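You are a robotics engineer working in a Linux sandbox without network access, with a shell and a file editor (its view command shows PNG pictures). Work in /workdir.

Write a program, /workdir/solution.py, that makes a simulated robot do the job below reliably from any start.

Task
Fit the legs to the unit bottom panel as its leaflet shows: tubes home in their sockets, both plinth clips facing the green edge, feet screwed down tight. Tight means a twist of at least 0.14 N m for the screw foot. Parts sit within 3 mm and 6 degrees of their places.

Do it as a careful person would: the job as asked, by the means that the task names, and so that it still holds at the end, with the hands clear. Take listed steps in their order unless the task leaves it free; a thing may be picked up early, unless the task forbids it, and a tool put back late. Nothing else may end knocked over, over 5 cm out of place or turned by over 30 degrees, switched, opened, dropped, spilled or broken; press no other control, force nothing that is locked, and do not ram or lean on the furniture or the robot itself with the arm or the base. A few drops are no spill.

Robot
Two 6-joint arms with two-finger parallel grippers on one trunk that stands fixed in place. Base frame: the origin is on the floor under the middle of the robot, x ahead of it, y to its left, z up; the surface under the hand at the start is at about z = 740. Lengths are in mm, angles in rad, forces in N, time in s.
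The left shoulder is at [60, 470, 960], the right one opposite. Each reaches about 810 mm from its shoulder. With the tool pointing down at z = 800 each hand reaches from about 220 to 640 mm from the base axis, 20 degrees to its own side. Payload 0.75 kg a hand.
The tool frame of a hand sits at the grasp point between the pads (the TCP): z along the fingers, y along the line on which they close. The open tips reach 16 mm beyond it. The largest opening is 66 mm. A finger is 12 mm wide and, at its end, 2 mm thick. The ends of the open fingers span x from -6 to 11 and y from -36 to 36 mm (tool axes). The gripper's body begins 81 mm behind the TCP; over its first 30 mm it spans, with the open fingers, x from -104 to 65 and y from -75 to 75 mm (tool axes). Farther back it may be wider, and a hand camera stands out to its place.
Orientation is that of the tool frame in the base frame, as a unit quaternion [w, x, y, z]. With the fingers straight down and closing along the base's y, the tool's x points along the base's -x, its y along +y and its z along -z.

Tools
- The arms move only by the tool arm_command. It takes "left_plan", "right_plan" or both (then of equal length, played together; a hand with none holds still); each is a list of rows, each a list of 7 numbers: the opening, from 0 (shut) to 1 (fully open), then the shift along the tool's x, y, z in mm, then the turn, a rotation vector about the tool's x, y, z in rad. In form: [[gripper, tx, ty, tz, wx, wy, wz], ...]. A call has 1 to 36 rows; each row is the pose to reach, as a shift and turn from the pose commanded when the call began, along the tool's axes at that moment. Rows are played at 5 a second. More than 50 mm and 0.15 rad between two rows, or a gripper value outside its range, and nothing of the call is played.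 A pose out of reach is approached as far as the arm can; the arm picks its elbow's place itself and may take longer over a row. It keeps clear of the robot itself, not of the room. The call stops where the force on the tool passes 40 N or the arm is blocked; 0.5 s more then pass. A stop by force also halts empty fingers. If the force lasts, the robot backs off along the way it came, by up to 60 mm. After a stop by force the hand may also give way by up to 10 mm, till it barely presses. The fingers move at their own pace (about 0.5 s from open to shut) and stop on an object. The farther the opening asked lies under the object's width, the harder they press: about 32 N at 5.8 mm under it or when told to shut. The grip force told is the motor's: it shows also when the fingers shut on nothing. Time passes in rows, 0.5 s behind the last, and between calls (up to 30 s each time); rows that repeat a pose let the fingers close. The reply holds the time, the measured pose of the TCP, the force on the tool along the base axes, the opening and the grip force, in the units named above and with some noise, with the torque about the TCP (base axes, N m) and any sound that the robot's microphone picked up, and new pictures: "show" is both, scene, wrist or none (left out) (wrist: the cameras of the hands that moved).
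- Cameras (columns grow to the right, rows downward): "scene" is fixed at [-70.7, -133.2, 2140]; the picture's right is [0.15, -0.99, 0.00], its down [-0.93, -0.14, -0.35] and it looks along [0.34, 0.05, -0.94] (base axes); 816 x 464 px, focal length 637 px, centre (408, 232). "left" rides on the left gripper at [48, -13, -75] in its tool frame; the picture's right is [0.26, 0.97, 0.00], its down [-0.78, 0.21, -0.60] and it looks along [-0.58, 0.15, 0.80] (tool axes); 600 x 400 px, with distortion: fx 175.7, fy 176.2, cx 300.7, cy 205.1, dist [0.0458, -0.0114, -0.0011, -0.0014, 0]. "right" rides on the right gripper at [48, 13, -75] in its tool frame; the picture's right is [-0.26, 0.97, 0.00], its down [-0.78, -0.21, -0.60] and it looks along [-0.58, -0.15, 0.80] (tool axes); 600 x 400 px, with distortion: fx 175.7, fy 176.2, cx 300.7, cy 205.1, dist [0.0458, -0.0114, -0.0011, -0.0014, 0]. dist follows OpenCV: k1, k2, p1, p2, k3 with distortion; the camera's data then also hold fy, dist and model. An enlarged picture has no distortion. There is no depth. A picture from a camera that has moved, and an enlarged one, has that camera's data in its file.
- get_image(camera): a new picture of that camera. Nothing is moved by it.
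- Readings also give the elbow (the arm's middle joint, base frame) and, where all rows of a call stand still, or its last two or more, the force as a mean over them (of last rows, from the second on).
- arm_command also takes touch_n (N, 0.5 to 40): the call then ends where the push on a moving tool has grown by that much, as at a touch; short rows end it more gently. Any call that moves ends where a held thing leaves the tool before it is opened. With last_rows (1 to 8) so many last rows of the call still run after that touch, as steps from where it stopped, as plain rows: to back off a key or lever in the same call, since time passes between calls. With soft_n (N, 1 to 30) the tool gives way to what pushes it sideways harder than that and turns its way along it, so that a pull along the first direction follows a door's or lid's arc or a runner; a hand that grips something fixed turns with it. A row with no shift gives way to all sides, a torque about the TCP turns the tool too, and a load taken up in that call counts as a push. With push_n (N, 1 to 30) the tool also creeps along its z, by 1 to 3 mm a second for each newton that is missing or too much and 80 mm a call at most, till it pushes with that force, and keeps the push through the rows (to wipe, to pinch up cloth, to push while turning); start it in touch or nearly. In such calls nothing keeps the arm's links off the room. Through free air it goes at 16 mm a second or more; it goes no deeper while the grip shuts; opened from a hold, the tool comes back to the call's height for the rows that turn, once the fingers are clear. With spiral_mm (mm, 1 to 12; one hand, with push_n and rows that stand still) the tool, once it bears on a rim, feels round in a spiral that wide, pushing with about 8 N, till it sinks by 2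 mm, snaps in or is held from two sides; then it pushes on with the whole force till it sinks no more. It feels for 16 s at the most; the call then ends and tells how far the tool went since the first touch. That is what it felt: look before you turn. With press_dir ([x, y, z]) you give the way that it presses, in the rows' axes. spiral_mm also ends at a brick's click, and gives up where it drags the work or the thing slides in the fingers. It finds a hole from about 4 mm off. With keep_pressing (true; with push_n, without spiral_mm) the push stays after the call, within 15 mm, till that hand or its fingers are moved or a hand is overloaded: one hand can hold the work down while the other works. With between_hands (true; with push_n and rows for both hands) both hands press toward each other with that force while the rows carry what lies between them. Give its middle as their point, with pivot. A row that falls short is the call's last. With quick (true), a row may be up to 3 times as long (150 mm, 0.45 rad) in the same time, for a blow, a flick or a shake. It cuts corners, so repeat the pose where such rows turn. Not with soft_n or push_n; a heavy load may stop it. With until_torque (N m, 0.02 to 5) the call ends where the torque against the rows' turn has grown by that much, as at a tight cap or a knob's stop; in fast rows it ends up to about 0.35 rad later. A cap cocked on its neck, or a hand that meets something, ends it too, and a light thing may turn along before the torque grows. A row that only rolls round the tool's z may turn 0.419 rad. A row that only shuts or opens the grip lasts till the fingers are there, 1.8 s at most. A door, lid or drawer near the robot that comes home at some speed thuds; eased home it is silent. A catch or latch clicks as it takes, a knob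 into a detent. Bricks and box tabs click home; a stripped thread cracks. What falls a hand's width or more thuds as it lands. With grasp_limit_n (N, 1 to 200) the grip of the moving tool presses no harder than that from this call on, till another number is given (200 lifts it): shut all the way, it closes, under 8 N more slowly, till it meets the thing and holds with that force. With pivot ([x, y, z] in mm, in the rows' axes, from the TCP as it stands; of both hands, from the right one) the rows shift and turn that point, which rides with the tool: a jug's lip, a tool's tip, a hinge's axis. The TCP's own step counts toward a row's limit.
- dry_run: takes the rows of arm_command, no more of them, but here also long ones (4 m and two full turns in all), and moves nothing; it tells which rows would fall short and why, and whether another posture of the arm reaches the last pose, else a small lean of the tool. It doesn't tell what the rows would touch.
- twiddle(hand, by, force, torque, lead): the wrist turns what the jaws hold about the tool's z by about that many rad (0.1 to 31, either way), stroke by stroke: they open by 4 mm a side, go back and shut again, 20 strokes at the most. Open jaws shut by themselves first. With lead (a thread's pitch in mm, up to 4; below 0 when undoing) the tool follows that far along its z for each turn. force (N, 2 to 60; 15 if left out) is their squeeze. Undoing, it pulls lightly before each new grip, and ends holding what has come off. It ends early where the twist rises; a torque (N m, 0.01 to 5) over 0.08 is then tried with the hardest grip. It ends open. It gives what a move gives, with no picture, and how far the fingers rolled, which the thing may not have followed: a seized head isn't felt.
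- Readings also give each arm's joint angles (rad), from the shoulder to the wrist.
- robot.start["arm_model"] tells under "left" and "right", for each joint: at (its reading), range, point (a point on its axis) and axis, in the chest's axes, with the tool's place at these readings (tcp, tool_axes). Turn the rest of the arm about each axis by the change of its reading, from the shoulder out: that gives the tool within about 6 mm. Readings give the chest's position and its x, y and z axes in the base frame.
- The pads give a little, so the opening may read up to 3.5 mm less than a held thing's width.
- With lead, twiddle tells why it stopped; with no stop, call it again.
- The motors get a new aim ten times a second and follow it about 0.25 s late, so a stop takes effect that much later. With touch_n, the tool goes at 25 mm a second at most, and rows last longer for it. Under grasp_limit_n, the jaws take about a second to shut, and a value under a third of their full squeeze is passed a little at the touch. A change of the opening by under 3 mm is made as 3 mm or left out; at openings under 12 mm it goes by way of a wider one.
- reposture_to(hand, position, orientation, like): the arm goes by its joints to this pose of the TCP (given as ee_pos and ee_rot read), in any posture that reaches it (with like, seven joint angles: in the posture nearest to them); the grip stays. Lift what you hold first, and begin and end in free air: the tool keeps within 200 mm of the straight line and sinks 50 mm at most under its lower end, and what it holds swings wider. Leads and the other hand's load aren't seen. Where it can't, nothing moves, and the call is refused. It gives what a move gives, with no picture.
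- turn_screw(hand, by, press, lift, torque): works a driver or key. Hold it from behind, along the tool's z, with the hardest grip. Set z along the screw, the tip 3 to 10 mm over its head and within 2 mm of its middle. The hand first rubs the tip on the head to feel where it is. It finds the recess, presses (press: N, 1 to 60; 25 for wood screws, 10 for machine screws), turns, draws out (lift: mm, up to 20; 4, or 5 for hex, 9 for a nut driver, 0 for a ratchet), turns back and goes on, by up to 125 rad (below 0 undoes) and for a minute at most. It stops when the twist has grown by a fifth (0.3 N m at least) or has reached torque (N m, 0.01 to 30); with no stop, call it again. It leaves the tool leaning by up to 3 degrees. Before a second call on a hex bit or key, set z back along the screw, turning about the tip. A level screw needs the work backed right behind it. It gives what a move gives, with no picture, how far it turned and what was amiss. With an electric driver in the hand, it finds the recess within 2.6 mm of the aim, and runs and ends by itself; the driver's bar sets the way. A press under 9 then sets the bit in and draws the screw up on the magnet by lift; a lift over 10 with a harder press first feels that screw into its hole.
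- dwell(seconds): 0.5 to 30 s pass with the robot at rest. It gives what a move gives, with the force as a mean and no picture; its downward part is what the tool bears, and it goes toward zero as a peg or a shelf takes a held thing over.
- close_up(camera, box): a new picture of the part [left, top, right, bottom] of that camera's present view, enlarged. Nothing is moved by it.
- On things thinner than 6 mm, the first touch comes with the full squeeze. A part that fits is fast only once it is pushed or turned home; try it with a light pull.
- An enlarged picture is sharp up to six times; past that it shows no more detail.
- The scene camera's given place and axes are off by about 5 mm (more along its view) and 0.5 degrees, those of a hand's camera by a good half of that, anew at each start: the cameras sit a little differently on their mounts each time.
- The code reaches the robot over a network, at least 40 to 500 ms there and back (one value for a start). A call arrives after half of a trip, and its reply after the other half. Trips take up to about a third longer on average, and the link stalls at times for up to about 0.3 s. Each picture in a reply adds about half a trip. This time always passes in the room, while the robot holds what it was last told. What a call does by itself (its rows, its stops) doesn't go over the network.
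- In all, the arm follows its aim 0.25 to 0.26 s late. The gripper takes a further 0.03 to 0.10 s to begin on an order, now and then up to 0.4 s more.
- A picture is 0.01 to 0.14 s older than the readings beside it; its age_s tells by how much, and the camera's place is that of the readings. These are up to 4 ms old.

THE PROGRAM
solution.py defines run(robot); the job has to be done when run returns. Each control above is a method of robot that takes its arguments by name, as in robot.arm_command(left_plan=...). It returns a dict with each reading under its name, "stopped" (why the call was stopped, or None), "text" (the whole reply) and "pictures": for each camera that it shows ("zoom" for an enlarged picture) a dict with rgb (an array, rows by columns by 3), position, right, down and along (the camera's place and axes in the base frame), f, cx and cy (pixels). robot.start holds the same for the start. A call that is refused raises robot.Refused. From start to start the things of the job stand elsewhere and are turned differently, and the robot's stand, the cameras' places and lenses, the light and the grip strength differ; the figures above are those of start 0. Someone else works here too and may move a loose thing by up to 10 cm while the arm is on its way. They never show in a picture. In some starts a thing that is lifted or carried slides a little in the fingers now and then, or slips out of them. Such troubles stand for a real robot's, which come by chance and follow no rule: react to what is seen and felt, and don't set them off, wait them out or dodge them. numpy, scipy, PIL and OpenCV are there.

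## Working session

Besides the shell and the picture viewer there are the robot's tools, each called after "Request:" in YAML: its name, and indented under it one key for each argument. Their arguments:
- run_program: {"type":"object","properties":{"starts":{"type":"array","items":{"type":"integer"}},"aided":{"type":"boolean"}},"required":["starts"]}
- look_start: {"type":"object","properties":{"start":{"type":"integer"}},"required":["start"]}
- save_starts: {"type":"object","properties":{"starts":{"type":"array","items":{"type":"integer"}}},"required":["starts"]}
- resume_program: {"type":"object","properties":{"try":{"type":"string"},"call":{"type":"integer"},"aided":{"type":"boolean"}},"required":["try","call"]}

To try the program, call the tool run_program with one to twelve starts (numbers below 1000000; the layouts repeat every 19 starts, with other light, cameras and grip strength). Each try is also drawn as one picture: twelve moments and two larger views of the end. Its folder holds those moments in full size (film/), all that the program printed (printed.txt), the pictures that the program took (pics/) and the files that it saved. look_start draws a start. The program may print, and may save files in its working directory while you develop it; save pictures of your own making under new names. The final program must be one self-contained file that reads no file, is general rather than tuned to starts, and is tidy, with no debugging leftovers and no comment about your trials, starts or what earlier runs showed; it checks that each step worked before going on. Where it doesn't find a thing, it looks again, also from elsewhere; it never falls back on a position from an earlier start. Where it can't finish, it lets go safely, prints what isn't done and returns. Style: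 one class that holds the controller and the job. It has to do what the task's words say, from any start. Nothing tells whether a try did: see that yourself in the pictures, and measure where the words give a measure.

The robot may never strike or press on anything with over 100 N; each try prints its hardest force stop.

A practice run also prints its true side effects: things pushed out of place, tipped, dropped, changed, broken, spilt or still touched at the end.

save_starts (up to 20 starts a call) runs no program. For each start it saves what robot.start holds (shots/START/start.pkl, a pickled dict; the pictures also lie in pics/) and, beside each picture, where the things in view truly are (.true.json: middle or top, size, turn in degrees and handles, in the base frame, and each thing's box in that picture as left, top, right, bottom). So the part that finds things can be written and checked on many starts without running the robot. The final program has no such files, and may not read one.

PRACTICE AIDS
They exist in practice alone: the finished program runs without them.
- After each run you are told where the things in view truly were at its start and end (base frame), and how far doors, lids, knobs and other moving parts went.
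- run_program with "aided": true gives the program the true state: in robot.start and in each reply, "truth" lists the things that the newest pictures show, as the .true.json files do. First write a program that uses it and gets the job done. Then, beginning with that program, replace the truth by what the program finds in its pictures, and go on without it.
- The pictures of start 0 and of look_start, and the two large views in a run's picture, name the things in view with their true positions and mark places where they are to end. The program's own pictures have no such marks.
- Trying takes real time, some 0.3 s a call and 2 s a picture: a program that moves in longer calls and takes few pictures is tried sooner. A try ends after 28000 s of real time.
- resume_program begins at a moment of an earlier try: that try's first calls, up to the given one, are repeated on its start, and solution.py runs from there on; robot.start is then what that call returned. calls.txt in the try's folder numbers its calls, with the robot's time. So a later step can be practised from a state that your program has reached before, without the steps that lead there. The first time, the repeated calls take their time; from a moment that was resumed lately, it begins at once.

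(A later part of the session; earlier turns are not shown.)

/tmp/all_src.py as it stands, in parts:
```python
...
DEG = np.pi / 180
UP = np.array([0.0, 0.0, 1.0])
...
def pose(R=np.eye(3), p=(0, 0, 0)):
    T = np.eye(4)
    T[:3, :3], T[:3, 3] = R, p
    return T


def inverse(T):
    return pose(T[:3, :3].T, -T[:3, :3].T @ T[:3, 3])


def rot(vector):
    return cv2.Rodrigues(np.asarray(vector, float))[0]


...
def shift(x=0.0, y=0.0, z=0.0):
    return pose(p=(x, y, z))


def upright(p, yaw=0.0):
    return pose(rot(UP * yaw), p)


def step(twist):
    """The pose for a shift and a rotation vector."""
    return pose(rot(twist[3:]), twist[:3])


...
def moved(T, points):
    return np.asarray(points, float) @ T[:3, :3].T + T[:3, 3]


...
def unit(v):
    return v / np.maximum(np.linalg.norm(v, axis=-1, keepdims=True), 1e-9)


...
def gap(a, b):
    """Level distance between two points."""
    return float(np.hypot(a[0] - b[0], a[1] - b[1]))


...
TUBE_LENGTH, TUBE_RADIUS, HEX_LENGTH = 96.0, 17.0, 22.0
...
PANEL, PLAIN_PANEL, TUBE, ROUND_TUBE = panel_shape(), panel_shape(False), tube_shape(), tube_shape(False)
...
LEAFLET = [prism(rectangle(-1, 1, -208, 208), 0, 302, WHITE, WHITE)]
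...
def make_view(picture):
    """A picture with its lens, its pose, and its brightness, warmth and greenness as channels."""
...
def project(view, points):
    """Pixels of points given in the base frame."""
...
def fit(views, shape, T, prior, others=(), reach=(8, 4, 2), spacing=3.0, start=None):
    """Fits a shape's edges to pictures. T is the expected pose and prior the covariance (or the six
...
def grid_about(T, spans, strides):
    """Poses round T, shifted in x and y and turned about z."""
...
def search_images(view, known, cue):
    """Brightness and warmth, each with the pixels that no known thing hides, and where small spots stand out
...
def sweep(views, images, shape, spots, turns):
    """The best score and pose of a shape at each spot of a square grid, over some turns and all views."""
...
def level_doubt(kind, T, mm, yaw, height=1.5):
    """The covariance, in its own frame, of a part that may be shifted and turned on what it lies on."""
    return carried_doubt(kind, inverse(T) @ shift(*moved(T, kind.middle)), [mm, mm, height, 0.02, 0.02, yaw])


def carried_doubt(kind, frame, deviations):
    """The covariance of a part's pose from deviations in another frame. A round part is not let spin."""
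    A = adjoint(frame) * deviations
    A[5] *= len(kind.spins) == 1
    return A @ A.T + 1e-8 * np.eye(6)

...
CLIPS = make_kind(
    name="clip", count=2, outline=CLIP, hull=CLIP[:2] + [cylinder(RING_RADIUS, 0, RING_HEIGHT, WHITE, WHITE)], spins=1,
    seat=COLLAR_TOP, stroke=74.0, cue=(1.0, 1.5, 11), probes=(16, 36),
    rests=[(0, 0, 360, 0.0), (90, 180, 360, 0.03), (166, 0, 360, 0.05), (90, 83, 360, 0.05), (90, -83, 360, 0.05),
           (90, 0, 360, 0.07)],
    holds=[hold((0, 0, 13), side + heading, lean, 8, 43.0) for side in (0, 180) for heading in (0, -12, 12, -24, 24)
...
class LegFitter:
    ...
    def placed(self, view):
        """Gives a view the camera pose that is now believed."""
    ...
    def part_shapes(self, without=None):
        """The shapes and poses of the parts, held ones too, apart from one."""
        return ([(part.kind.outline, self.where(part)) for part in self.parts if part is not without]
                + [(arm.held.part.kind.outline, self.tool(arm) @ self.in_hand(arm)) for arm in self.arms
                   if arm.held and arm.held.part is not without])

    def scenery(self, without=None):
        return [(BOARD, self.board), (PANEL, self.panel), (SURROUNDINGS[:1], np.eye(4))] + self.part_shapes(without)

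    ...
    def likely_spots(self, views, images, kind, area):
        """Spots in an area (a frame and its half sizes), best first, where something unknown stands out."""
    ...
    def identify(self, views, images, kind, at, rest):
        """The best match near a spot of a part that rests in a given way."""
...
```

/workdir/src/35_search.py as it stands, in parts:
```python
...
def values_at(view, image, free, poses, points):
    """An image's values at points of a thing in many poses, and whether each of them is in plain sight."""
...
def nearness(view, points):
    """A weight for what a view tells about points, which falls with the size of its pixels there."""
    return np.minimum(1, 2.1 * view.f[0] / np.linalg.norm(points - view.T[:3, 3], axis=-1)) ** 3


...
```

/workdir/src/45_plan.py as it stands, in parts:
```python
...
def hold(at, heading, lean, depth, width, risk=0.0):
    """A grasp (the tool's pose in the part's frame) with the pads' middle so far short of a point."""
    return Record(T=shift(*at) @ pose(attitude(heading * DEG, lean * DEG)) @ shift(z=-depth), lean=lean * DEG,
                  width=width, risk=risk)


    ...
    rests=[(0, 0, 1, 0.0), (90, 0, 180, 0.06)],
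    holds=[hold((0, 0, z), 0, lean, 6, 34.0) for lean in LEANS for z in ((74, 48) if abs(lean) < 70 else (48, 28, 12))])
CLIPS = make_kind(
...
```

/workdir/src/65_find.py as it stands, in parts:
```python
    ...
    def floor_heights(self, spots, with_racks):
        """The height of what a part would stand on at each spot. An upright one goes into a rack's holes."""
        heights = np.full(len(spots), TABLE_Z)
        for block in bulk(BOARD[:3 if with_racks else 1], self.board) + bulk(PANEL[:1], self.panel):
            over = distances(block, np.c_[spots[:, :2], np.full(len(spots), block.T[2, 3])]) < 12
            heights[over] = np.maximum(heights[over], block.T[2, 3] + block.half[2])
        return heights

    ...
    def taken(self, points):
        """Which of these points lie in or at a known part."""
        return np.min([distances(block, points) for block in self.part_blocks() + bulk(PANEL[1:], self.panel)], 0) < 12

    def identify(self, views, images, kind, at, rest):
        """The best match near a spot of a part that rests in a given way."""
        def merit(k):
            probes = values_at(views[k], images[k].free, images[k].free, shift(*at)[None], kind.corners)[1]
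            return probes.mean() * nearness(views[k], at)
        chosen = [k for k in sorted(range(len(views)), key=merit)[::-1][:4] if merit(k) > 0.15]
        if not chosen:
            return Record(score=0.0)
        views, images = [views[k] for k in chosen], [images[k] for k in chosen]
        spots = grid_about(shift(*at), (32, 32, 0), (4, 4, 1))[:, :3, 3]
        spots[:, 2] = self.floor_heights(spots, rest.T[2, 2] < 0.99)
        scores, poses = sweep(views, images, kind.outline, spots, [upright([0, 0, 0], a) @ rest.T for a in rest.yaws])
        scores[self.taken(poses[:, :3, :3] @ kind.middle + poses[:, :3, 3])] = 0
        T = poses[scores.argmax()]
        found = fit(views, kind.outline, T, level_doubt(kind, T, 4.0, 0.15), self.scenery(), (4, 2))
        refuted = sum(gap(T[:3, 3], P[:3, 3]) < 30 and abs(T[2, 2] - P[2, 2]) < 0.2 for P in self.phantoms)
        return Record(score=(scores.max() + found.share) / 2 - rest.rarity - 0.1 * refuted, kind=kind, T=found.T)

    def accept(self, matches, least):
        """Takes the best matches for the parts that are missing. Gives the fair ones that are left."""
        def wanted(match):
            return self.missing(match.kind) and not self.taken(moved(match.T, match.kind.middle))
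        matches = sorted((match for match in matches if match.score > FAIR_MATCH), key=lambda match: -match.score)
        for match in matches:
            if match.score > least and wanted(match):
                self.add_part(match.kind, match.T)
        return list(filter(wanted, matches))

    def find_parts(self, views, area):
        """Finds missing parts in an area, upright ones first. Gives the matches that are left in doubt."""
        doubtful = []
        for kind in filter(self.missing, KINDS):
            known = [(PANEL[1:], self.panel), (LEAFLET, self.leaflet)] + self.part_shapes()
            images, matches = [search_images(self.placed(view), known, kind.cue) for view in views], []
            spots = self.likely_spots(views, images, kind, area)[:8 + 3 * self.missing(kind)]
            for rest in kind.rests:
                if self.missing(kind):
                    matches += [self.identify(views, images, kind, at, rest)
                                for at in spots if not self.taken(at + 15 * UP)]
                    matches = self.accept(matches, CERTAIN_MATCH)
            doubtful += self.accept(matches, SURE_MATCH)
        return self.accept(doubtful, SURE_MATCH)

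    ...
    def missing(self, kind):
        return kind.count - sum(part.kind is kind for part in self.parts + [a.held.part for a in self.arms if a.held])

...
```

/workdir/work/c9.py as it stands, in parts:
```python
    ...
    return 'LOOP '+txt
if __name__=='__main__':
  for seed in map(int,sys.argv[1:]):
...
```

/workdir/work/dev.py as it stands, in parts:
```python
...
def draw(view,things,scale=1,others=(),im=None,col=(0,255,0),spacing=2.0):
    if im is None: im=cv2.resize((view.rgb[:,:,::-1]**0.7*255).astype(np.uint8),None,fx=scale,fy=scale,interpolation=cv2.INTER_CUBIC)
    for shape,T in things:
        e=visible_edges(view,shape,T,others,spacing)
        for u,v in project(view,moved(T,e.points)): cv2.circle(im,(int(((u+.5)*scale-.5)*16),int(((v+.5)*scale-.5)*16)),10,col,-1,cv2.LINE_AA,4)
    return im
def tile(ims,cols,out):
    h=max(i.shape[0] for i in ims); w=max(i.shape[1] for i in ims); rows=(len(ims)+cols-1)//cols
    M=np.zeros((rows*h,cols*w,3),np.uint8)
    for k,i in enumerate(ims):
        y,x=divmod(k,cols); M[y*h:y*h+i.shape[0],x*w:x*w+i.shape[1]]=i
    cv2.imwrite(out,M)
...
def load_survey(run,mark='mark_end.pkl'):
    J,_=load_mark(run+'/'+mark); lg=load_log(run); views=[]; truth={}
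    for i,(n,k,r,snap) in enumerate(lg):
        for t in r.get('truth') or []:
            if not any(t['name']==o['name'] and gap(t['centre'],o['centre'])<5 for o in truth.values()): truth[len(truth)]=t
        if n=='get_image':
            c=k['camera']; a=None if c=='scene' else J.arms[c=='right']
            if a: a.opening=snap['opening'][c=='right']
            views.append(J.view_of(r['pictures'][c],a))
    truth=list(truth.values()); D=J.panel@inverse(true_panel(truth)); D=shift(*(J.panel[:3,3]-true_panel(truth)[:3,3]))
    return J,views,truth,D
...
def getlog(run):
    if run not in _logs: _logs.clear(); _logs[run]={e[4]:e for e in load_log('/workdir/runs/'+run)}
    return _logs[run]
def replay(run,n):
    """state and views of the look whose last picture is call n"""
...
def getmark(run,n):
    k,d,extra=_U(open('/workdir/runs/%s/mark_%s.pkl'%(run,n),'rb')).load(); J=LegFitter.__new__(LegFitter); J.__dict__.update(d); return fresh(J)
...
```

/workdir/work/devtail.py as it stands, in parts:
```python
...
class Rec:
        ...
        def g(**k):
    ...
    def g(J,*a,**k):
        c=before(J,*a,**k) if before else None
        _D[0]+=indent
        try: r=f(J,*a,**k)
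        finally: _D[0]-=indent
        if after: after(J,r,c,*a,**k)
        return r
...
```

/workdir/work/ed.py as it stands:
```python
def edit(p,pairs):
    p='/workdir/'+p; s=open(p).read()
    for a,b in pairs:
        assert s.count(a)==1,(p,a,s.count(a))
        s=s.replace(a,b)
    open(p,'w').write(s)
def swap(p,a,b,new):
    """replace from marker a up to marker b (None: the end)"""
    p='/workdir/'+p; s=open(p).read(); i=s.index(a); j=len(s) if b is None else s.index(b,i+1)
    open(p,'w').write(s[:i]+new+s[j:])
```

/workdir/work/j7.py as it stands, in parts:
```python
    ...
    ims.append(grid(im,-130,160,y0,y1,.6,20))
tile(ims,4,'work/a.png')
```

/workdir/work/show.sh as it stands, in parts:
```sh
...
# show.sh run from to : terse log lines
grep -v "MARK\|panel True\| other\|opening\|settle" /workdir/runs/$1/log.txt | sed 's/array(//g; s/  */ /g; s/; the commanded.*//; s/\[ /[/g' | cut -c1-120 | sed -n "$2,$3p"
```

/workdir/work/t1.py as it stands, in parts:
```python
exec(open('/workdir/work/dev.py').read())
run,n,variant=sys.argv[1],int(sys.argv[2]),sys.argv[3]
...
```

```bash
cd /workdir && python3 - <<'E'
exec(open('/workdir/work/dev.py').read())
lg=getlog('027_start44'); ims=[]
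c=np.array([328,360,772.])
J=getmark('027_start44','end')[0] if False else None
for n in (206,211,213,215,217,221,224,226):
    p=list(lg[n][2]['pictures'].values())[0]; v=make_view(p); v.T=v.told
    u=project(v,c[None])[0]; d=np.linalg.norm(v.T[:3,3]-c); print(n,u.round(),d.round(),end='; ')
    im=((p['rgb'][:,:,::-1]/255.)**.9*255).astype(np.uint8)
    M=np.array([[4,0,150-4*u[0]],[0,4,150-4*u[1]]]); w=cv2.warpAffine(im,M,(300,300),flags=cv2.INTER_CUBIC); cv2.putText(w,str(n),(5,20),0,.7,(0,0,255),2); ims.append(w)
tile(ims,4,'work/a.png')
E
cat src/35_search.py
```

```text
206 [ 8.06e+07 -2.27e+08] 345.0; 211 [344.  29.] 245.0; 213 [270.  33.] 223.0; 215 [417.  36.] 299.0; 217 [ 484. -387.] 348.0; 221 [ 7.94e+07 -2.22e+08] 342.0; 224 [1143. -325.] 616.0; 226 [10345. -8443.] 713.0; 

def pixel_owners(view, things, stride=4):
    """For a coarse grid of pixels, the number of the thing that is seen there: -1 for none, -2 for a finger."""
    u, v = np.meshgrid(*(np.arange(0, n, stride) + stride / 2 for n in view.size))
    lens = np.array([[view.f[0], 0, view.centre[0]], [0, view.f[1], view.centre[1]], [0, 0, 1]])
    xy = cv2.undistortPoints(np.c_[u.ravel(), v.ravel()][:, None], lens, view.dist)[:, 0]
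    rays = unit(np.c_[xy, np.ones(len(xy))]) @ view.T[:3, :3].T
    owner = cast(things + view.screens, view.T[:3, 3], rays)[2]
    return np.where(owner >= len(things), -2, owner).reshape(u.shape)


def full_size(view, coarse):
    return cv2.resize(coarse.astype(np.float32), tuple(int(n) for n in view.size))


def values_at(view, image, free, poses, points):
    """An image's values at points of a thing in many poses, and whether each of them is in plain sight."""
    world = points @ poses[:, :3, :3].transpose(0, 2, 1) + poses[:, None, :3, 3]
    pixels = project(view, world)
    both = np.dstack([image, free]).astype(np.float32)
    values = np.concatenate([sample(both, pixels[k:k + 30000]) for k in range(0, len(poses), 30000)])
    return values[..., 0], (values[..., 1] > 0.9) & in_picture(view, pixels)


def grid_about(T, spans, strides):
    """Poses round T, shifted in x and y and turned about z."""
    ranges = [np.arange(-(n // d), n // d + 1) * d for n, d in zip(spans, strides)]
    x, y, yaw = (a.ravel() for a in np.meshgrid(*ranges))
    poses = np.tile(np.eye(4), (len(x), 1, 1))
    poses[:, :3, :3] = Rotation.from_rotvec(np.outer(yaw * DEG, UP)).as_matrix()
    poses[:, 0, 3], poses[:, 1, 3] = x, y
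    return T @ poses


def border_pairs(outline, z, width, spacing):
    """Pairs of points just inside and just outside a level outline."""
    return np.array([[[*(a + (b - a) * s - k * width * n), z] for k in (1, -1)]
                     for a, b, n in zip(outline, np.roll(outline, -1, 0), sides(outline)[0])
                     for count in [max(1, round(np.linalg.norm(b - a) / spacing))]
                     for s in (np.arange(count) + 0.5) / count])


def best_match(views, images, poses, pairs):
    """The pose at which the images are most often higher at the first point of a pair than at the second,
    and the number of pairs that speak for it."""
    score = np.zeros(len(poses))
    for view, image in zip(views, images):
        free = full_size(view, pixel_owners(view, []) == -1)
        values, seen = values_at(view, image, free, poses, pairs.reshape(-1, 3))
        score += (np.tanh(values[:, ::2] - values[:, 1::2]) * seen[:, ::2] * seen[:, 1::2]).sum(1)
    return poses[score.argmax()], score.max()


def log_colours(view, blur):
    """Brightness, blueness and redness as logarithms, so that their steps do not depend on the exposure."""
    r, g, b = np.log(cv2.GaussianBlur(view.rgb, (0, 0), blur) + 0.04).transpose(2, 0, 1)
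    return (r + g + b) / 3, b - (r + g) / 2, r - g


def guess_panel(view):
    """Where four dark sockets on a white sheet are likeliest, and how likely, from 0 to 1."""
    pairs = np.vstack([border_pairs(rectangle(x - 29, x + 29, y - 29, y + 29), 6, 11, 60)[:, ::-1] for x, y in SOCKETS])
    image = [log_colours(view, 1.5)[0] / 1.2]
    T = best_match([view], image, grid_about(shift(450, 0, PANEL_Z), (220, 300, 90), (12, 12, 6)), pairs)[0]
    pairs = np.vstack([border_pairs(rectangle(x - 30, x + 30, y - 30, y + 30), 6, 6, 20)[:, ::-1] for x, y in SOCKETS])
    T, score = best_match([view], image, grid_about(T, (18, 18, 9), (3, 3, 1.5)), pairs)
    return T, score / len(pairs)


def green_edge_lead(view, panel):
    """How much greener the edge at the panel's -x is than the one at its +x, summed over what is in sight."""
    free, lead = full_size(view, pixel_owners(view, []) == -1), 0.0
    pairs = np.array([[x, y, 0] for y in range(-60, 61, 10) for x in (-100, -121)], float)
    for sign in (1, -1):
        values, seen = values_at(view, log_colours(view, 0.7)[2], free, panel[None], pairs * [sign, 1, 1])
        lead += sign * ((values[0, ::2] - values[0, 1::2] - 0.08) * seen[0, ::2] * seen[0, 1::2]).sum()
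    return lead


def find_board(views, near):
    """The reddish board on the green table, with its two racks."""
    colours = [log_colours(view, 1.0) for view in views]
    reds, T = [c[2] / 0.12 for c in colours], shift(*near[:2], BOARD_Z)
    for spans, strides, width in (((120, 120, 20), (12, 12, 2), 12), ((12, 12, 2), (2, 2, 0.5), 4)):
        T = best_match(views, reds, grid_about(T, spans, strides), border_pairs(BOARD[0].outline, -4, width, 60))[0]
    racks = np.vstack([border_pairs(rack.outline, rack.z1, 5, 40) for rack in BOARD[1:]])
    return best_match(views, [c[0] / 0.3 for c in colours], np.array([T, T @ upright([0, 0, 0], np.pi)]), racks)[0]


def find_leaflet(views, board):
    """The white sheet that leans back behind the board."""
    images, T = [log_colours(view, 1.0)[0] / 0.4 for view in views], shift(board[0, 3] + 230, board[1, 3], TABLE_Z)
    for spans, strides, width in (((84, 240, 27), (12, 16, 3), 12), ((15, 15, 3), (3, 3, 0.75), 4)):
        pairs = border_pairs(rectangle(0, 302, -210, 210), 0, width, 50) @ rot([0, 90 * DEG - LEAFLET_LEAN, 0])
        T = best_match(views, images, grid_about(T, spans, strides), pairs)[0]
    return T @ pose(rot([0, LEAFLET_LEAN, 0]))


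def search_images(view, known, cue):
    """Brightness and warmth, each with the pixels that no known thing hides, and where small spots stand out
    by a cue: the weights of brightness and blueness, and the greatest width in pixels."""
    free = cv2.erode(full_size(view, pixel_owners(view, known) == -1), np.ones((3, 3)))
    light, blue, _ = log_colours(view, 1.2)
    image = np.where(free > 0.9, cue[0] * light + cue[1] * blue, 9).astype(np.float32)
    spots = cv2.morphologyEx(image, cv2.MORPH_TOPHAT, np.ones((cue[2], cue[2]))).clip(0, 1) * (free > 0.9)
    return Record(tones=np.dstack([light, -1.6 * blue, free]), free=free, spots=cv2.GaussianBlur(spots, (0, 0), 6))


def support(view, tones, shape, poses):
    """For each of many like poses, how much of a shape's edges a picture bears out, and how much it shows."""
    T = poses[len(poses) // 2]
    edges = visible_edges(Record(**{**vars(view), "screens": []}), shape, T, (), 7.0, -150)
    if len(edges.points) < 5:
        return np.zeros((2, len(poses)))
    pixels = project(view, edges.points @ poses[:, :3, :3].transpose(0, 2, 1) + poses[:, None, :3, 3])
    normal = 2 * edge_frames(view, edges, T)[1]
    a, b = sample(tones, pixels + normal), sample(tones, pixels - normal)
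    seen = (np.minimum(a[..., 2], b[..., 2]) > 0.9) & in_picture(view, pixels)
    trust = np.minimum(1, np.linalg.norm(edges.change, axis=1) / 0.25)
    agreed = np.tanh(((a - b)[..., :2] * unit(edges.change)).sum(2) / 0.25)
    return np.array([agreed * seen, seen]) @ trust / trust.sum()


def nearness(view, points):
    """A weight for what a view tells about points, which falls with the size of its pixels there."""
    return np.minimum(1, 2.1 * view.f[0] / np.linalg.norm(points - view.T[:3, 3], axis=-1)) ** 3


def sweep(views, images, shape, spots, turns):
    """The best score and pose of a shape at each spot of a square grid, over some turns and all views."""
    side = round(len(spots) ** 0.5)
    best, poses = np.zeros(len(spots)), np.tile(np.eye(4), (len(spots), 1, 1))
    for turn in turns:
        tried = np.tile(turn, (len(spots), 1, 1))
        tried[:, :3, 3] += spots
        total, weight = 0.0, 0.5
        for view, image in zip(views, images):
            agreed, seen = nearness(view, spots.mean(0)) * support(view, image.tones, shape, tried)
            total = total + (agreed + cv2.dilate(agreed.reshape(side, side), np.ones((3, 3))).ravel()) / 2
            weight = weight + seen
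        better = total / weight > best
        best[better], poses[better] = (total / weight)[better], tried[better]
    return best, poses


def level_doubt(kind, T, mm, yaw, height=1.5):
    """The covariance, in its own frame, of a part that may be shifted and turned on what it lies on."""
    return carried_doubt(kind, inverse(T) @ shift(*moved(T, kind.middle)), [mm, mm, height, 0.02, 0.02, yaw])


def carried_doubt(kind, frame, deviations):
    """The covariance of a part's pose from deviations in another frame. A round part is not let spin."""
    A = adjoint(frame) * deviations
    A[5] *= len(kind.spins) == 1
    return A @ A.T + 1e-8 * np.eye(6)
```

View /workdir/work/a.png

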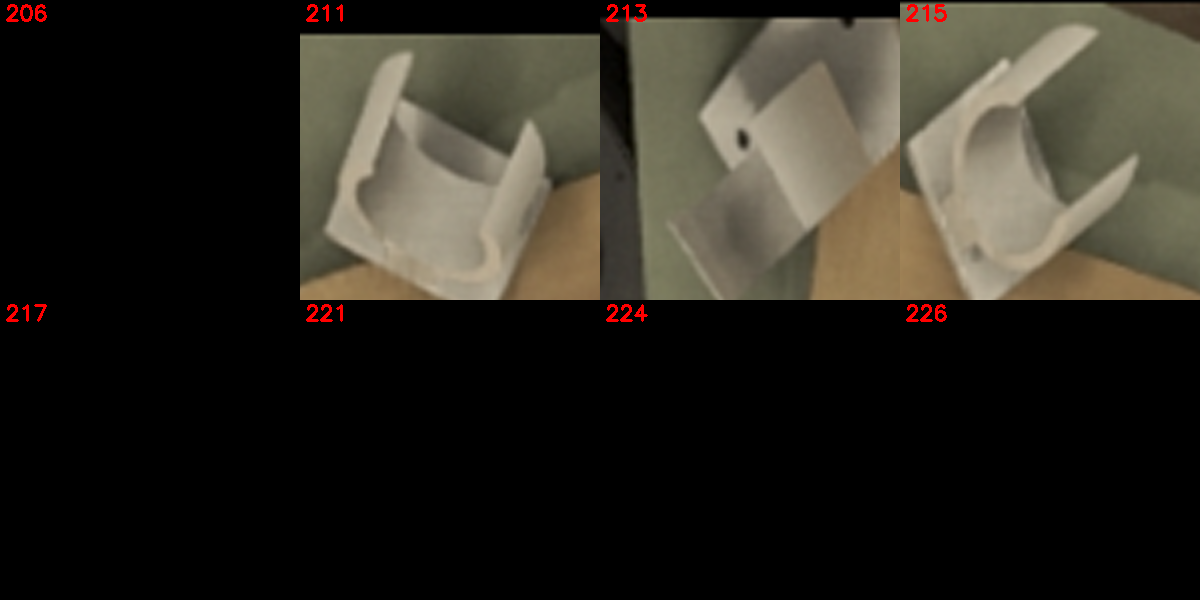

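```bash
cd /workdir && sed -n 40,200p work/dev.py; sed -n '/^def fit/,$p' src/30_vision.py
```

```text
        if n=='get_image':
            c=k['camera']; a=None if c=='scene' else J.arms[c=='right']
            if a: a.opening=snap['opening'][c=='right']
            views.append(J.view_of(r['pictures'][c],a))
    truth=list(truth.values()); D=J.panel@inverse(true_panel(truth)); D=shift(*(J.panel[:3,3]-true_panel(truth)[:3,3]))
    return J,views,truth,D
def ortho(view,T,x0,x1,y0,y1,res=1.0):
    X,Y=np.meshgrid(np.arange(x1,x0,-res),np.arange(y1,y0,-res),indexing='ij')
    return (sample(view.rgb,project(view,moved(T,np.stack([X,Y,0*X],-1))))[:,:,::-1]**0.8*255).astype(np.uint8).copy()
def grid(im,x0,x1,y0,y1,res,st=20):
    for x in range(int(np.ceil(x0/st))*st,x1,st):
        r=int((x1-x)/res); cv2.line(im,(0,r),(im.shape[1],r),(255,255,0) if x%100 else (0,0,255),1) if x%100==0 else cv2.line(im,(0,r),(12,r),(255,255,0),1); cv2.putText(im,str(x),(12,r+3),0,0.35,(255,255,0))
    for y in range(int(np.ceil(y0/st))*st,y1,st):
        c=int((y1-y)/res); cv2.line(im,(c,0),(c,im.shape[0] if y%100==0 else 12),(0,0,255),1); cv2.putText(im,str(y),(c-10,22),0,0.33,(255,255,0))
    return im
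import io
class _U(pickle.Unpickler):
    def persistent_load(s,n): return globals()[n]
_logs={}
def getlog(run):
    if run not in _logs: _logs.clear(); _logs[run]={e[4]:e for e in load_log('/workdir/runs/'+run)}
    return _logs[run]
def replay(run,n):
    """state and views of the look whose last picture is call n"""
    lg=getlog(run)
    while not lg[n][3]: n-=1
    es=[lg[n-1],lg[n]] if lg[n][0]=='close_up' else [lg[n]]
    J=LegFitter.__new__(LegFitter); J.__dict__.update(_U(io.BytesIO(es[0][3])).load())
    fresh(J)
    c=es[0][1]['camera']; arm=None if c=='scene' else J.arms[c=='right']
    views=[J.view_of(list(e[2]['pictures'].values())[0],arm) for e in es]
    J.truth=es[0][2].get('truth'); return J,arm,views
def getmark(run,n):
    k,d,extra=_U(open('/workdir/runs/%s/mark_%s.pkl'%(run,n),'rb')).load(); J=LegFitter.__new__(LegFitter); J.__dict__.update(d); return fresh(J)
def fresh(J):
    if 'lost' not in vars(J): J.lost=[]; J.phantoms=[]
    for a in J.arms:
        a.offsets=J.state[a.states][J.OFFSETS]
        if a.held: k=a.held.part.kind; a.held.shape=TUBE if k is TUBES and len(a.held.shape[0].outline)==6 else k.outline
    for p in J.parts+[a.held.part for a in J.arms if a.held]:
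        for k in ('grasps','fittings'): vars(p).setdefault(k,0)
        if p.failures.shape[1]!=len(p.kind.holds): p.failures=np.zeros((2,len(p.kind.holds)))
    return J
def bright(view,g=0.6,scale=1):
    return cv2.resize((view.rgb[:,:,::-1]**g*255).astype(np.uint8),None,fx=scale,fy=scale,interpolation=cv2.INTER_CUBIC)
for _n in ('trace','trace2','trace3','trace4','trace5'): setattr(LegFitter,_n,lambda *a:None)
def fit(views, shape, T, prior, others=(), reach=(8, 4, 2), spacing=3.0, start=None):
    """Fits a shape's edges to pictures. T is the expected pose and prior the covariance (or the six
    deviations) of a twist in its frame. Gives the pose, the pictures' information about such a twist,
    the number of edge points in view, the share of them that was found, and that share if faint and
    loosely matching edges count too."""
    prior = np.asarray(prior, float)
    stiffness = np.linalg.inv(np.diag(prior ** 2) if prior.ndim == 1 else prior)
    now = T if start is None else start
    sharpest = max(view.f[0] for view in views)
    for pixels in reach:
        sets = []
        for view in views:
            edges = visible_edges(view, shape, now, others, spacing)
            if len(edges.points):
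                own = max(2.0, round(pixels * view.f[0] / sharpest))
                sets.append((view, edges, own, *match_edges(view, edges, now, own)))
        if not sets:
            return unseen(T)
        for narrowing in (1.0, 0.6, 0.4, 0.3):
            information, pull, seen, found, hinted = np.zeros((6, 6)), np.zeros(6), 0.0, 0.0, 0.0
            for view, edges, own, target, normal, strength in sets:
                at = project(view, moved(now, edges.points))
                miss = ((target - at) * normal).sum(1)
                J = np.stack([((project(view, moved(now @ step(d), edges.points)) - at) * normal).sum(1) / d.sum()
                              for d in np.diag([0.02] * 3 + [2e-4] * 3)], 1)
                width = max(0.7, own * narrowing)
                trust = np.clip(np.linalg.norm(edges.change, axis=1) / 0.25, 0.4, 1)
                weight = trust * np.clip(strength / 0.15, 0, 1) ** 2 / (1 + (miss / width) ** 2) ** 2
                weight /= (0.8 + 0.2 * own) ** 2
                information += J.T @ (J * weight[:, None])
                pull += J.T @ (weight * miss)
                seen += trust.sum()
                found += trust @ ((strength > 0.06) & (np.abs(miss) < 1.5))
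                hinted += trust @ ((strength > 0.04) & (np.abs(miss) < np.clip(view.f[0] / 300, 1.5, 2.5)))
            now = now @ step(np.linalg.solve(information + stiffness, pull - stiffness @ twist_of(inverse(T) @ now)))
    return Record(T=now, information=information, seen=seen, share=found / seen, presence=hinted / seen)


def evidence(found):
    """How many more edge points a fit has found than chance would give."""
    return (found.share - 0.35) * found.seen


def agreement(view, edges, poses, blur):
    """How well the edges agree with a picture at each of many poses, from 0 to 1; blur in pixels."""
    if not len(edges.points):
        return np.zeros(len(poses))
    tones = cv2.GaussianBlur(view.tones, (0, 0), blur)
    poses = np.asarray(poses)
    R, p = poses[:, :3, :3].transpose(0, 2, 1), poses[:, None, :3, 3]
    points = edges.points @ R + p
    pixels = project(view, points)
    normal = unit(project(view, points + 0.2 * edges.across @ R) - pixels) * (1 + blur)
    a, b = sample(tones, pixels + normal), sample(tones, pixels - normal)
    strength = ((a - b)[..., :2] * unit(edges.change)).sum(2) / (0.15 + np.minimum(a[..., 0], b[..., 0]))
    trust = np.minimum(1, np.linalg.norm(edges.change, axis=1) / 0.25)
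    return (np.tanh(strength / 0.5) * in_picture(view, pixels)) @ trust / trust.sum()


def locate(views, shape, T, prior, others=(), spacing=2.0):
    """Like fit, with the first view searched beforehand, coarse to fine, where the pose is unsure by some pixels."""
    view, edges = views[0], visible_edges(views[0], shape, T, others, 3 * spacing)
    if len(edges.points) < 8:
        return unseen(T)
    twists = np.random.default_rng(0).standard_normal((3, 800, 6)) @ np.linalg.cholesky(prior).T
    pixels = np.array([project(view, moved(T @ step(twist), edges.points)) for twist in [np.zeros(6), *twists[0, :30]]])
    unsure, leaders = np.median(np.linalg.norm(pixels - pixels[0], axis=2)), T[None]
    for draws, scale in zip(twists, (1.3, 0.5, 0.2)):
        if unsure * scale > 2:
            guesses = np.resize(leaders, (len(draws), 4, 4)) @ [step(scale * twist) for twist in draws]
            leaders = guesses[np.argsort(-agreement(view, edges, guesses, min(unsure * scale / 4, 6)))[:20]]
    best = max((fit(views[:1], shape, T, prior, others, (8, 4, 2) if unsure > 6 else (4, 2), 1.5 * spacing, start)
                for start in [T, *leaders[:3 * (len(leaders) > 1)]]), key=evidence)
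    return fit(views, shape, T, prior, others, (9, 5, 3), spacing, best.T) if len(views) > 1 else best
```

```bash
cd /workdir && cat > work/r1.py <<'E'
exec(open('/workdir/work/dev.py').read())
def search_views(run,a,b):
    lg=getlog(run); ns=[n for n in range(a,b+1) if n in lg and lg[n][0]=='get_image' and lg[n][1]['camera']!='scene' and (n+1 not in lg or lg[n+1][0]!='close_up')]
    vs=[replay(run,n) for n in ns]; J=vs[-1][0]; out=[]
    for K,arm,v in vs:
        v[0].arm=J.arms[arm.name=='right']; out.append(J.placed(v[0]))
    return J,out,ns
if __name__=='__main__':
    J,views,ns=search_views('027_start44',209,247); kind=CLIPS; c=np.array([328,360,772.])+J.panel[:3,3]-[498,26,767]
    print(ns,c)
    known=[(PANEL[1:],J.panel),(LEAFLET,J.leaflet)]+J.part_shapes()
    for m in (2,4,len(views)):
        vs=views[:m]; images=[search_images(v,known,kind.cue) for v in vs]
        spots=J.likely_spots(vs,images,kind,(shift(470),(290,620))); d=[gap(s,c) for s in spots]; print(m,len(spots),'rank',np.argmin(d),min(d))
        for r,rest in enumerate(kind.rests):
            x=J.identify(vs,images,kind,spots[np.argmin(d)],rest); print('  ',r,'%.2f'%x.score,moved(x.T,kind.middle)-c,end='')
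        print()
E
time python3 work/r1.py
```

```text
[211, 213, 215, 217, 219, 221, 224, 226, 228, 230, 233, 235, 237, 239, 242, 244, 246] [331.25 365.23 772.  ]
2 41 rank 0 25.035867526865925
   0 0.22 [-12.99   6.04 -15.36]   1 0.27 [ 2.52 -3.03  4.66]   2 0.19 [-10.05   3.02 -23.6 ]   3 0.21 [ 4.3   0.08 -0.2 ]   4 0.19 [-17.81 -16.7  -10.01]   5 0.19 [-5.6  -0.79 -3.84]
4 54 rank 0 25.035867526865925
   0 0.25 [-10.4    6.52 -16.15]   1 0.26 [ 2.77 -3.05  5.67]   2 0.20 [ -9.12   7.42 -23.37]   3 0.24 [ -8.9   -5.53 -10.39]   4 0.23 [-17.66 -16.56  -9.34]   5 0.23 [-9.17 -5.94 -4.22]
17 128 rank 2 18.949287928938606
   0 0.24 [ -8.96   6.56 -16.17]   1 0.35 [ 1.62 -1.95  5.25]   2 0.20 [ -9.12   6.52 -22.68]   3 0.25 [ 3.42 -0.41 -2.77]   4 0.23 [-5.14 -9.82 -9.85]   5 0.22 [ 2.68 -4.75  4.61]
real	0m12.585s
user	0m13.114s
sys	0m0.348s
```

```bash
cd /workdir && cat > work/r2.py <<'E'
exec(open('/workdir/work/r1.py').read().split("if __name__")[0])
J,views,ns=search_views('027_start44',209,216); kind=CLIPS; c=np.array([328,360,772.])+J.panel[:3,3]-[498,26,767]
known=[(PANEL[1:],J.panel),(LEAFLET,J.leaflet)]+J.part_shapes()
images=[search_images(v,known,kind.cue) for v in views]; rest=kind.rests[1]
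for tilt in (0,6,12,18,24):
    spots=grid_about(shift(*c),(32,32,0),(4,4,1))[:,:3,3]; spots[:,2]=748 if tilt else 749
    R=pose(rot([0,-tilt*DEG,0]))
    scores,poses=sweep(views,images,kind.outline,spots,[R@upright([0,0,0],a)@rest.T for a in rest.yaws]); T=poses[scores.argmax()]
    f=fit(views,kind.outline,T,level_doubt(kind,T,4,.15),J.scenery(),(4,2))
    P=carried_doubt(kind,inverse(T)@shift(*moved(T,kind.middle)),[4,4,4,.15,.15,.15]); g=fit(views,kind.outline,T,P,J.scenery(),(6,4,2))
    print(tilt,'%.2f %.2f %.2f'%(scores.max(),f.share,f.presence),moved(f.T,kind.middle)-c,'| %.2f %.2f'%(g.share,g.presence),moved(g.T,kind.middle)-c,g.T[:3,2],g.T[:3,0])
    if tilt==12: G=g.T
ims=[]
for v in views:
    im=draw(v,[(kind.outline,G)],4); u=project(v,c[None])[0]*4; ims.append(cv2.warpAffine(im,np.array([[1,0,150-u[0]],[0,1,150-u[1]]],float),(300,300)))
tile(ims,3,'work/a.png')
E
python3 work/r2.py
```

```text
0 0.22 0.40 0.44 [-0.01 -2.82  5.55] | 0.51 0.53 [-2.34 -4.55  5.34] [ 0.79 -0.61  0.06] [-0.15 -0.1   0.98]
6 0.23 0.44 0.51 [-2.35 -0.56  1.85] | 0.52 0.59 [-3.02  0.45  2.4 ] [-0.76  0.61 -0.21] [-0.19  0.09  0.98]
12 0.26 0.58 0.64 [-5.28 -1.96  3.58] | 0.69 0.75 [-5.25 -1.98  3.24] [-0.75  0.62 -0.22] [-0.28 -0.    0.96]
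18 0.32 0.71 0.75 [-5.28 -1.92  3.39] | 0.70 0.75 [-5.26 -1.98  3.25] [-0.75  0.62 -0.22] [-0.28 -0.    0.96]
24 0.34 0.62 0.66 [-6.49 -1.17  3.15] | 0.69 0.75 [-5.32 -1.97  3.53] [-0.75  0.62 -0.22] [-0.28 -0.    0.96]
```

View /workdir/work/a.png

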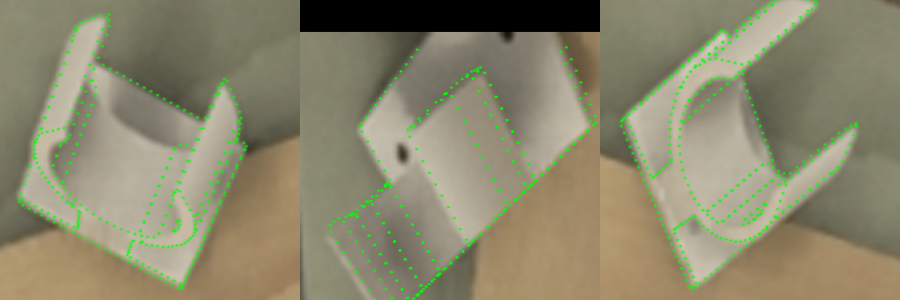

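```bash
cd /workdir && grep -l "find_parts\|identify" work/*.py | xargs wc -l; ls runs | cut -c1-3 | uniq -c | tr '\n' ' '; du -sh runs
```

```text
  18 work/c5.py
  13 work/c8.py
  33 work/h4.py
  21 work/h6.py
  17 work/r1.py
 102 total
      1 002       2 003       3 004       1 005       1 006       1 007       1 008       1 009       1 010       1 011       1 012       1 013      12 014       4 015       4 016       1 017       2 018       1 019       1 020       1 021      12 022      12 023      12 024       1 025       1 026      12 027 9.3G	runs
```

```bash
cd /workdir && for f in runs/02[0-47]*/log.txt; do awk -v r=$(echo $f | cut -d/ -f2) '/BRING/{b=1} b&&/found /{sub(/^ */,""); gsub(/  */," "); print r, $0}' $f; done | cut -c1-120 | sed 's/_start/:/; s/found //; s/yawerr.*//' | awk '{print}' | grep -v "up 1.0" | head -40
```

```text
022:11 clip 0.37 [ 605.6 -163.2 794.6] up 0.0
022:12 foot 0.31 [ 357.9 -213.9 789.3] up -1.0
022:2 foot 0.38 [ 538.5 -232.6 769.8] up -1.0
022:5 foot 0.53 [ 457.7 -155.7 770. ] up -1.0
023:11 foot 0.72 [ 584.1 -397.2 767.2] up 0.5 err[-2.4 0.3 -0.8] tilt 60/61
023:11 foot 0.68 [ 594.8 -303.5 767.4] up 0.5 err[-0.5 0.1 -0.6] tilt 60/61
023:11 foot 0.60 [ 606.9 -314.3 767.4] up 0.5 err[-1.7 0.3 -0.6] tilt 61/61
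023:13 foot 0.71 [ 447.2 -254.7 767. ] up 0.5 err[ 0.1 0.4 -1. ] tilt 61/61
024:31 tube 0.66 [282.6 157.5 766.3] up 0.0 
024:32 clip 0.58 [286.6 253.7 794.9] up 0.0 
024:32 clip 0.56 [576.5 403. 768.2] up 0.0 
024:33 foot 0.71 [ 356.6 -282.6 768.3] up 0.5 
024:39 foot 0.73 [ 491. -219.8 766.7] up 0.5 
027:44 clip 0.54 [401.1 181. 794.9] up -0.0 err[ 70.4 -184.1 22.9] tilt 90/102
027:44 clip 0.56 [195.4 218.2 762.1] up 0.0 err[-135.3 -146.8 -9.9] tilt 89/102
027:45 tube 0.54 [754.4 280.6 756.9] up -0.0 err[-4.6 11.4 -0.1] tilt 90/90
027:45 tube 0.59 [760.3 275.3 756.5] up -0.0 err[-1.5 2.6 -0.5] tilt 90/90
027:47 foot 0.63 [ 363.7 -212.9 770.3] up -1.0 err[ 0.9 -0.3 -0.7] tilt 179/180
027:47 foot 0.72 [ 373.2 -351.1 767.4] up 0.5 err[ 1.1 -0.4 -0.6] tilt 60/61
```

```bash
cd /workdir && grep -v "MARK\|panel True\| other" runs/027_start45/log.txt | sed 's/array(//g; s/  */ /g; s/; the commanded.*//; s/\[ /[/g' | grep -B7 -A1 "missed a tube" | grep -v "RECOVER\|BRING\|^--" | cut -c1-125; for s in 47 49 57; do grep -v "MARK\|panel True\| other" runs/027_start$s/log.txt | sed 's/array(//g; s/  */ /g; s/\[ /[/g' | grep -B3 -A12 "missed a" | grep "opening\|found" | cut -c1-100; done
```

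```text
 plan ('left', 'lean 119 w 34', 'cost 43.7', [717.8, 315.3, 756.2]), '->', None, [408.6, 36.2, 784. ]))
 #75 panel False 0.00 0.00/0 [0. 0. 0. 0. 0. 0.]
 refit tube 0.78 0.87/404 [-0.2 -1.7 1.2 -0.6 0.4 -0. ] err[-1.5 2.3 -1. ] tilt 90/90
 ends True
 settle [1.1 5.1 -0.4 0.5] -> 2 [-1.3 -1.1 -0.8 0.7]
 opening 0 0.0 22.4
 opening 62.0 62.1 0.1
 TROUBLE #80 the fingers missed a tube
 #117 panel False 0.00 0.00/0 [0. 0. 0. 0. 0. 0.]
 refit tube 0.55 0.69/342 [-0.7 -5.5 -0.5 -3.4 0. 0. ] err[-5.2 8.7 0.5] tilt 90/90
 ends True
 opening 62.0 62.1 0.0
 settle [2.1 -0.5 3.2 0.6] -> 1 [-0.6 -0.2 -1. 0.5]
 opening 0 28.3 32.9
 opening 62.0 62.3 0.0
 TROUBLE #122 the fingers missed a tube
 plan ('left', 'lean 130 w 34', 'cost 69.2', [757.7, 278.5, 757.8]), '->', None, [408.6, 71.4, 784. ]))
 #171 panel False 0.00 0.00/0 [0. 0. 0. 0. 0. 0.]
 refit tube 0.76 0.88/330 [0.8 -0.1 1.1 -0.2 -0.1 -0. ] err[-2.2 3.6 0. ] tilt 90/90
 ends True
 settle [0.2 -1.7 0.6 0.5] -> 0 [0.2 -1.7 0.6 0.5]
 opening 0 28.5 33.1
 opening 62.0 61.4 0.1
 TROUBLE #174 the fingers missed a tube
 #181 panel False 0.00 0.00/0 [0. 0. 0. 0. 0. 0.]
 refit tube 0.81 0.87/324 [0. -4.3 0.5 -1.8 -0.1 -0. ] err[-2.8 2.6 0.1] tilt 90/90
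 ends True
 opening 62.0 62.1 0.0
 settle [-0.3 -1. 1.4 0.3] -> 0 [-0.3 -1. 1.4 0.3]
 opening 0 29.0 32.7
 opening 62.0 61.9 0.2
 TROUBLE #185 the fingers missed a tube
 #209 panel False 0.00 0.00/0 [0. 0. 0. 0. 0. 0.]
 refit tube 0.78 0.89/330 [0.1 -0.6 0.9 -0.1 -0.1 -0. ] err[-0.6 2.2 -0.5] tilt 90/90
 ends True
 opening 62.0 61.9 0.0
 settle [0.7 -2. 0.9 0.4] -> 2 [-0.1 -0.3 0. 0.4]
 opening 0 29.0 32.9
 opening 62.0 62.1 0.1
 TROUBLE #215 the fingers missed a tube
 opening 0 0.0 23.0
 opening 66.0 65.9 0.0
 opening 0 50.4 33.2
 opening 0 0.0 22.8
 opening 66.0 65.8 0.2
 opening 0 0.0 26.4
 opening 19.6 20.1 0.0
 opening 32.1 31.9 0.1
 opening 66.0 66.0 0.0
 opening 0 2.8 33.7
 opening 21.6 22.0 0.0
```

```bash
cd /workdir && cat > /tmp/e.py <<'E'
exec(open('/workdir/work/ed.py').read())
edit('src/45_plan.py',[('''    holds=[hold((0, 0, z), 0, lean, 6, 34.0) for lean in LEANS for z in ((74, 48) if abs(lean) < 70 else (48, 28, 12))])''',
'''    holds=[hold((0, 0, z), 0, lean, 6, 34.0 if z > HEX_LENGTH else 32.0)
           for lean in LEANS for z in ((74, 48) if abs(lean) < 70 else (48, 28, 12))])''')])
edit('src/35_search.py',[('def level_doubt(kind, T, mm, yaw, height=1.5):','def level_doubt(kind, T, mm, yaw, height=1.5, tilt=0.02):'),('[mm, mm, height, 0.02, 0.02, yaw]','[mm, mm, height, tilt, tilt, yaw]')])
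swap('src/65_find.py','    def identify(','    def accept(','''    def identify(self, views, images, kind, at, rest, tilt):
        """The best match near a spot of a part that rests in a given way, tipped so far where it lies on a step."""
        def merit(k):
            probes = values_at(views[k], images[k].free, images[k].free, shift(*at)[None], kind.corners)[1]
            return probes.mean() * nearness(views[k], at)
        chosen = [k for k in sorted(range(len(views)), key=merit)[::-1][:4] if merit(k) > 0.15]
        spots = grid_about(shift(*at), (32, 32, 0), (4, 4, 1))[:, :3, 3]
        spots[:, 2] = floor = self.floor_heights(spots, rest.T[2, 2] < 0.99)
        if not chosen or np.ptp(floor) < 25 * tilt:
            return Record(score=0.0)
        views, images = [views[k] for k in chosen], [images[k] for k in chosen]
        turns = [upright([0, 0, 0], a) @ rest.T for a in rest.yaws]
        if tilt:
            tip = pose(rot(tilt * unit(np.cross((floor - floor.mean()) @ spots, UP))))
            turns = [shift(z=-moved(tip @ T, kind.corners)[:, 2].min()) @ tip @ T for T in turns]
            spots[:, 2] = floor.min()
        scores, poses = sweep(views, images, kind.outline, spots, turns)
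        scores[self.taken(poses[:, :3, :3] @ kind.middle + poses[:, :3, 3])] = 0
        T = poses[scores.argmax()]
        prior = level_doubt(kind, T, 4.0, 0.15, *((4.0, 0.15) if tilt else ()))
        found = fit(views, kind.outline, T, prior, self.scenery(), (6, 4, 2) if tilt else (4, 2))
        refuted = sum(gap(T[:3, 3], P[:3, 3]) < 30 and abs(T[2, 2] - P[2, 2]) < 0.2 for P in self.phantoms)
        return Record(score=(scores.max() + found.share) / 2 - rest.rarity - 0.1 * refuted, kind=kind, T=found.T,
                      sweep=scores.max(), found=found)

''')
edit('src/65_find.py',[('''            for rest in kind.rests:
                if self.missing(kind):
                    matches += [self.identify(views, images, kind, at, rest)
                                for at in spots if not self.taken(at + 15 * UP)]
''','''            for tilt, rest in [(tilt * DEG, rest) for tilt in (0, 17, 34) for rest in kind.rests]:
                if self.missing(kind):
                    free = [at for at in spots if not self.taken(at + 15 * UP)]
                    matches += [self.identify(views, images, kind, at, rest, tilt) for at in free[:4 if tilt else None]]
''')])
E
python3 /tmp/e.py; cat > work/r3.py <<'E'
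exec(open('/workdir/work/r1.py').read().split("if __name__")[0])
def candidates(J,views,kind,n=6):
    known=[(PANEL[1:],J.panel),(LEAFLET,J.leaflet)]+J.part_shapes()
    images=[search_images(v,known,kind.cue) for v in views]
    spots=[at for at in J.likely_spots(views,images,kind,(shift(470),(290,620))) if not J.taken(at+15*UP)][:n]; out=[]
    for i,at in enumerate(spots):
        for tilt in (0,17,34):
            for r,rest in enumerate(kind.rests):
                x=J.identify(views,images,kind,at,rest,tilt*DEG)
                if x.score: out.append((x.score,i,r,tilt,x.sweep,x.found.share,x.found.presence,x.found.seen,moved(x.T,kind.middle).round()))
    return sorted(out,key=lambda o:-o[0])
if __name__=='__main__':
    for run,a,b in (('027_start44',209,214),('027_start44',209,247),('027_start44',263,293)):
        J,views,ns=search_views(run,a,b); t=time.time(); out=candidates(J,views,CLIPS,11); print(len(views),'views %.0fs'%(time.time()-t))
        for o in out[:5]: print('  %.2f spot %d rest %d tilt %d sweep %.2f share %.2f pres %.2f seen %d %s'%o)
E
python3 work/r3.py
```

```text
2 views 36s
  0.51 spot 2 rest 5 tilt 17 sweep 0.50 share 0.65 pres 0.66 seen 213 [452. 311. 785.]
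  0.46 spot 2 rest 4 tilt 17 sweep 0.41 share 0.61 pres 0.63 seen 214 [458. 296. 772.]
  0.45 spot 1 rest 4 tilt 17 sweep 0.40 share 0.61 pres 0.63 seen 214 [458. 296. 772.]
  0.45 spot 0 rest 1 tilt 17 sweep 0.28 share 0.69 pres 0.74 seen 354 [326. 363. 775.]
  0.45 spot 1 rest 3 tilt 17 sweep 0.30 share 0.70 pres 0.74 seen 197 [459. 297. 771.]
17 views 133s
  0.50 spot 2 rest 1 tilt 17 sweep 0.35 share 0.70 pres 0.75 seen 781 [327. 363. 776.]
  0.46 spot 0 rest 1 tilt 17 sweep 0.30 share 0.68 pres 0.73 seen 749 [326. 362. 774.]
  0.40 spot 8 rest 4 tilt 0 sweep 0.38 share 0.52 pres 0.57 seen 416 [391.  34. 790.]
  0.38 spot 3 rest 2 tilt 17 sweep 0.18 share 0.68 pres 0.69 seen 190 [ 539. -189.  757.]
  0.38 spot 7 rest 4 tilt 0 sweep 0.36 share 0.50 pres 0.53 seen 445 [391.  39. 789.]
14 views 144s
  0.52 spot 3 rest 1 tilt 17 sweep 0.35 share 0.75 pres 0.79 seen 560 [326. 363. 776.]
  0.51 spot 0 rest 1 tilt 17 sweep 0.35 share 0.73 pres 0.78 seen 560 [326. 363. 776.]
  0.44 spot 0 rest 1 tilt 0 sweep 0.37 share 0.57 pres 0.60 seen 538 [332. 362. 777.]
  0.41 spot 4 rest 4 tilt 0 sweep 0.35 share 0.56 pres 0.58 seen 498 [391.  63. 789.]
  0.40 spot 4 rest 3 tilt 0 sweep 0.40 share 0.51 pres 0.53 seen 513 [391.  72. 789.]
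```

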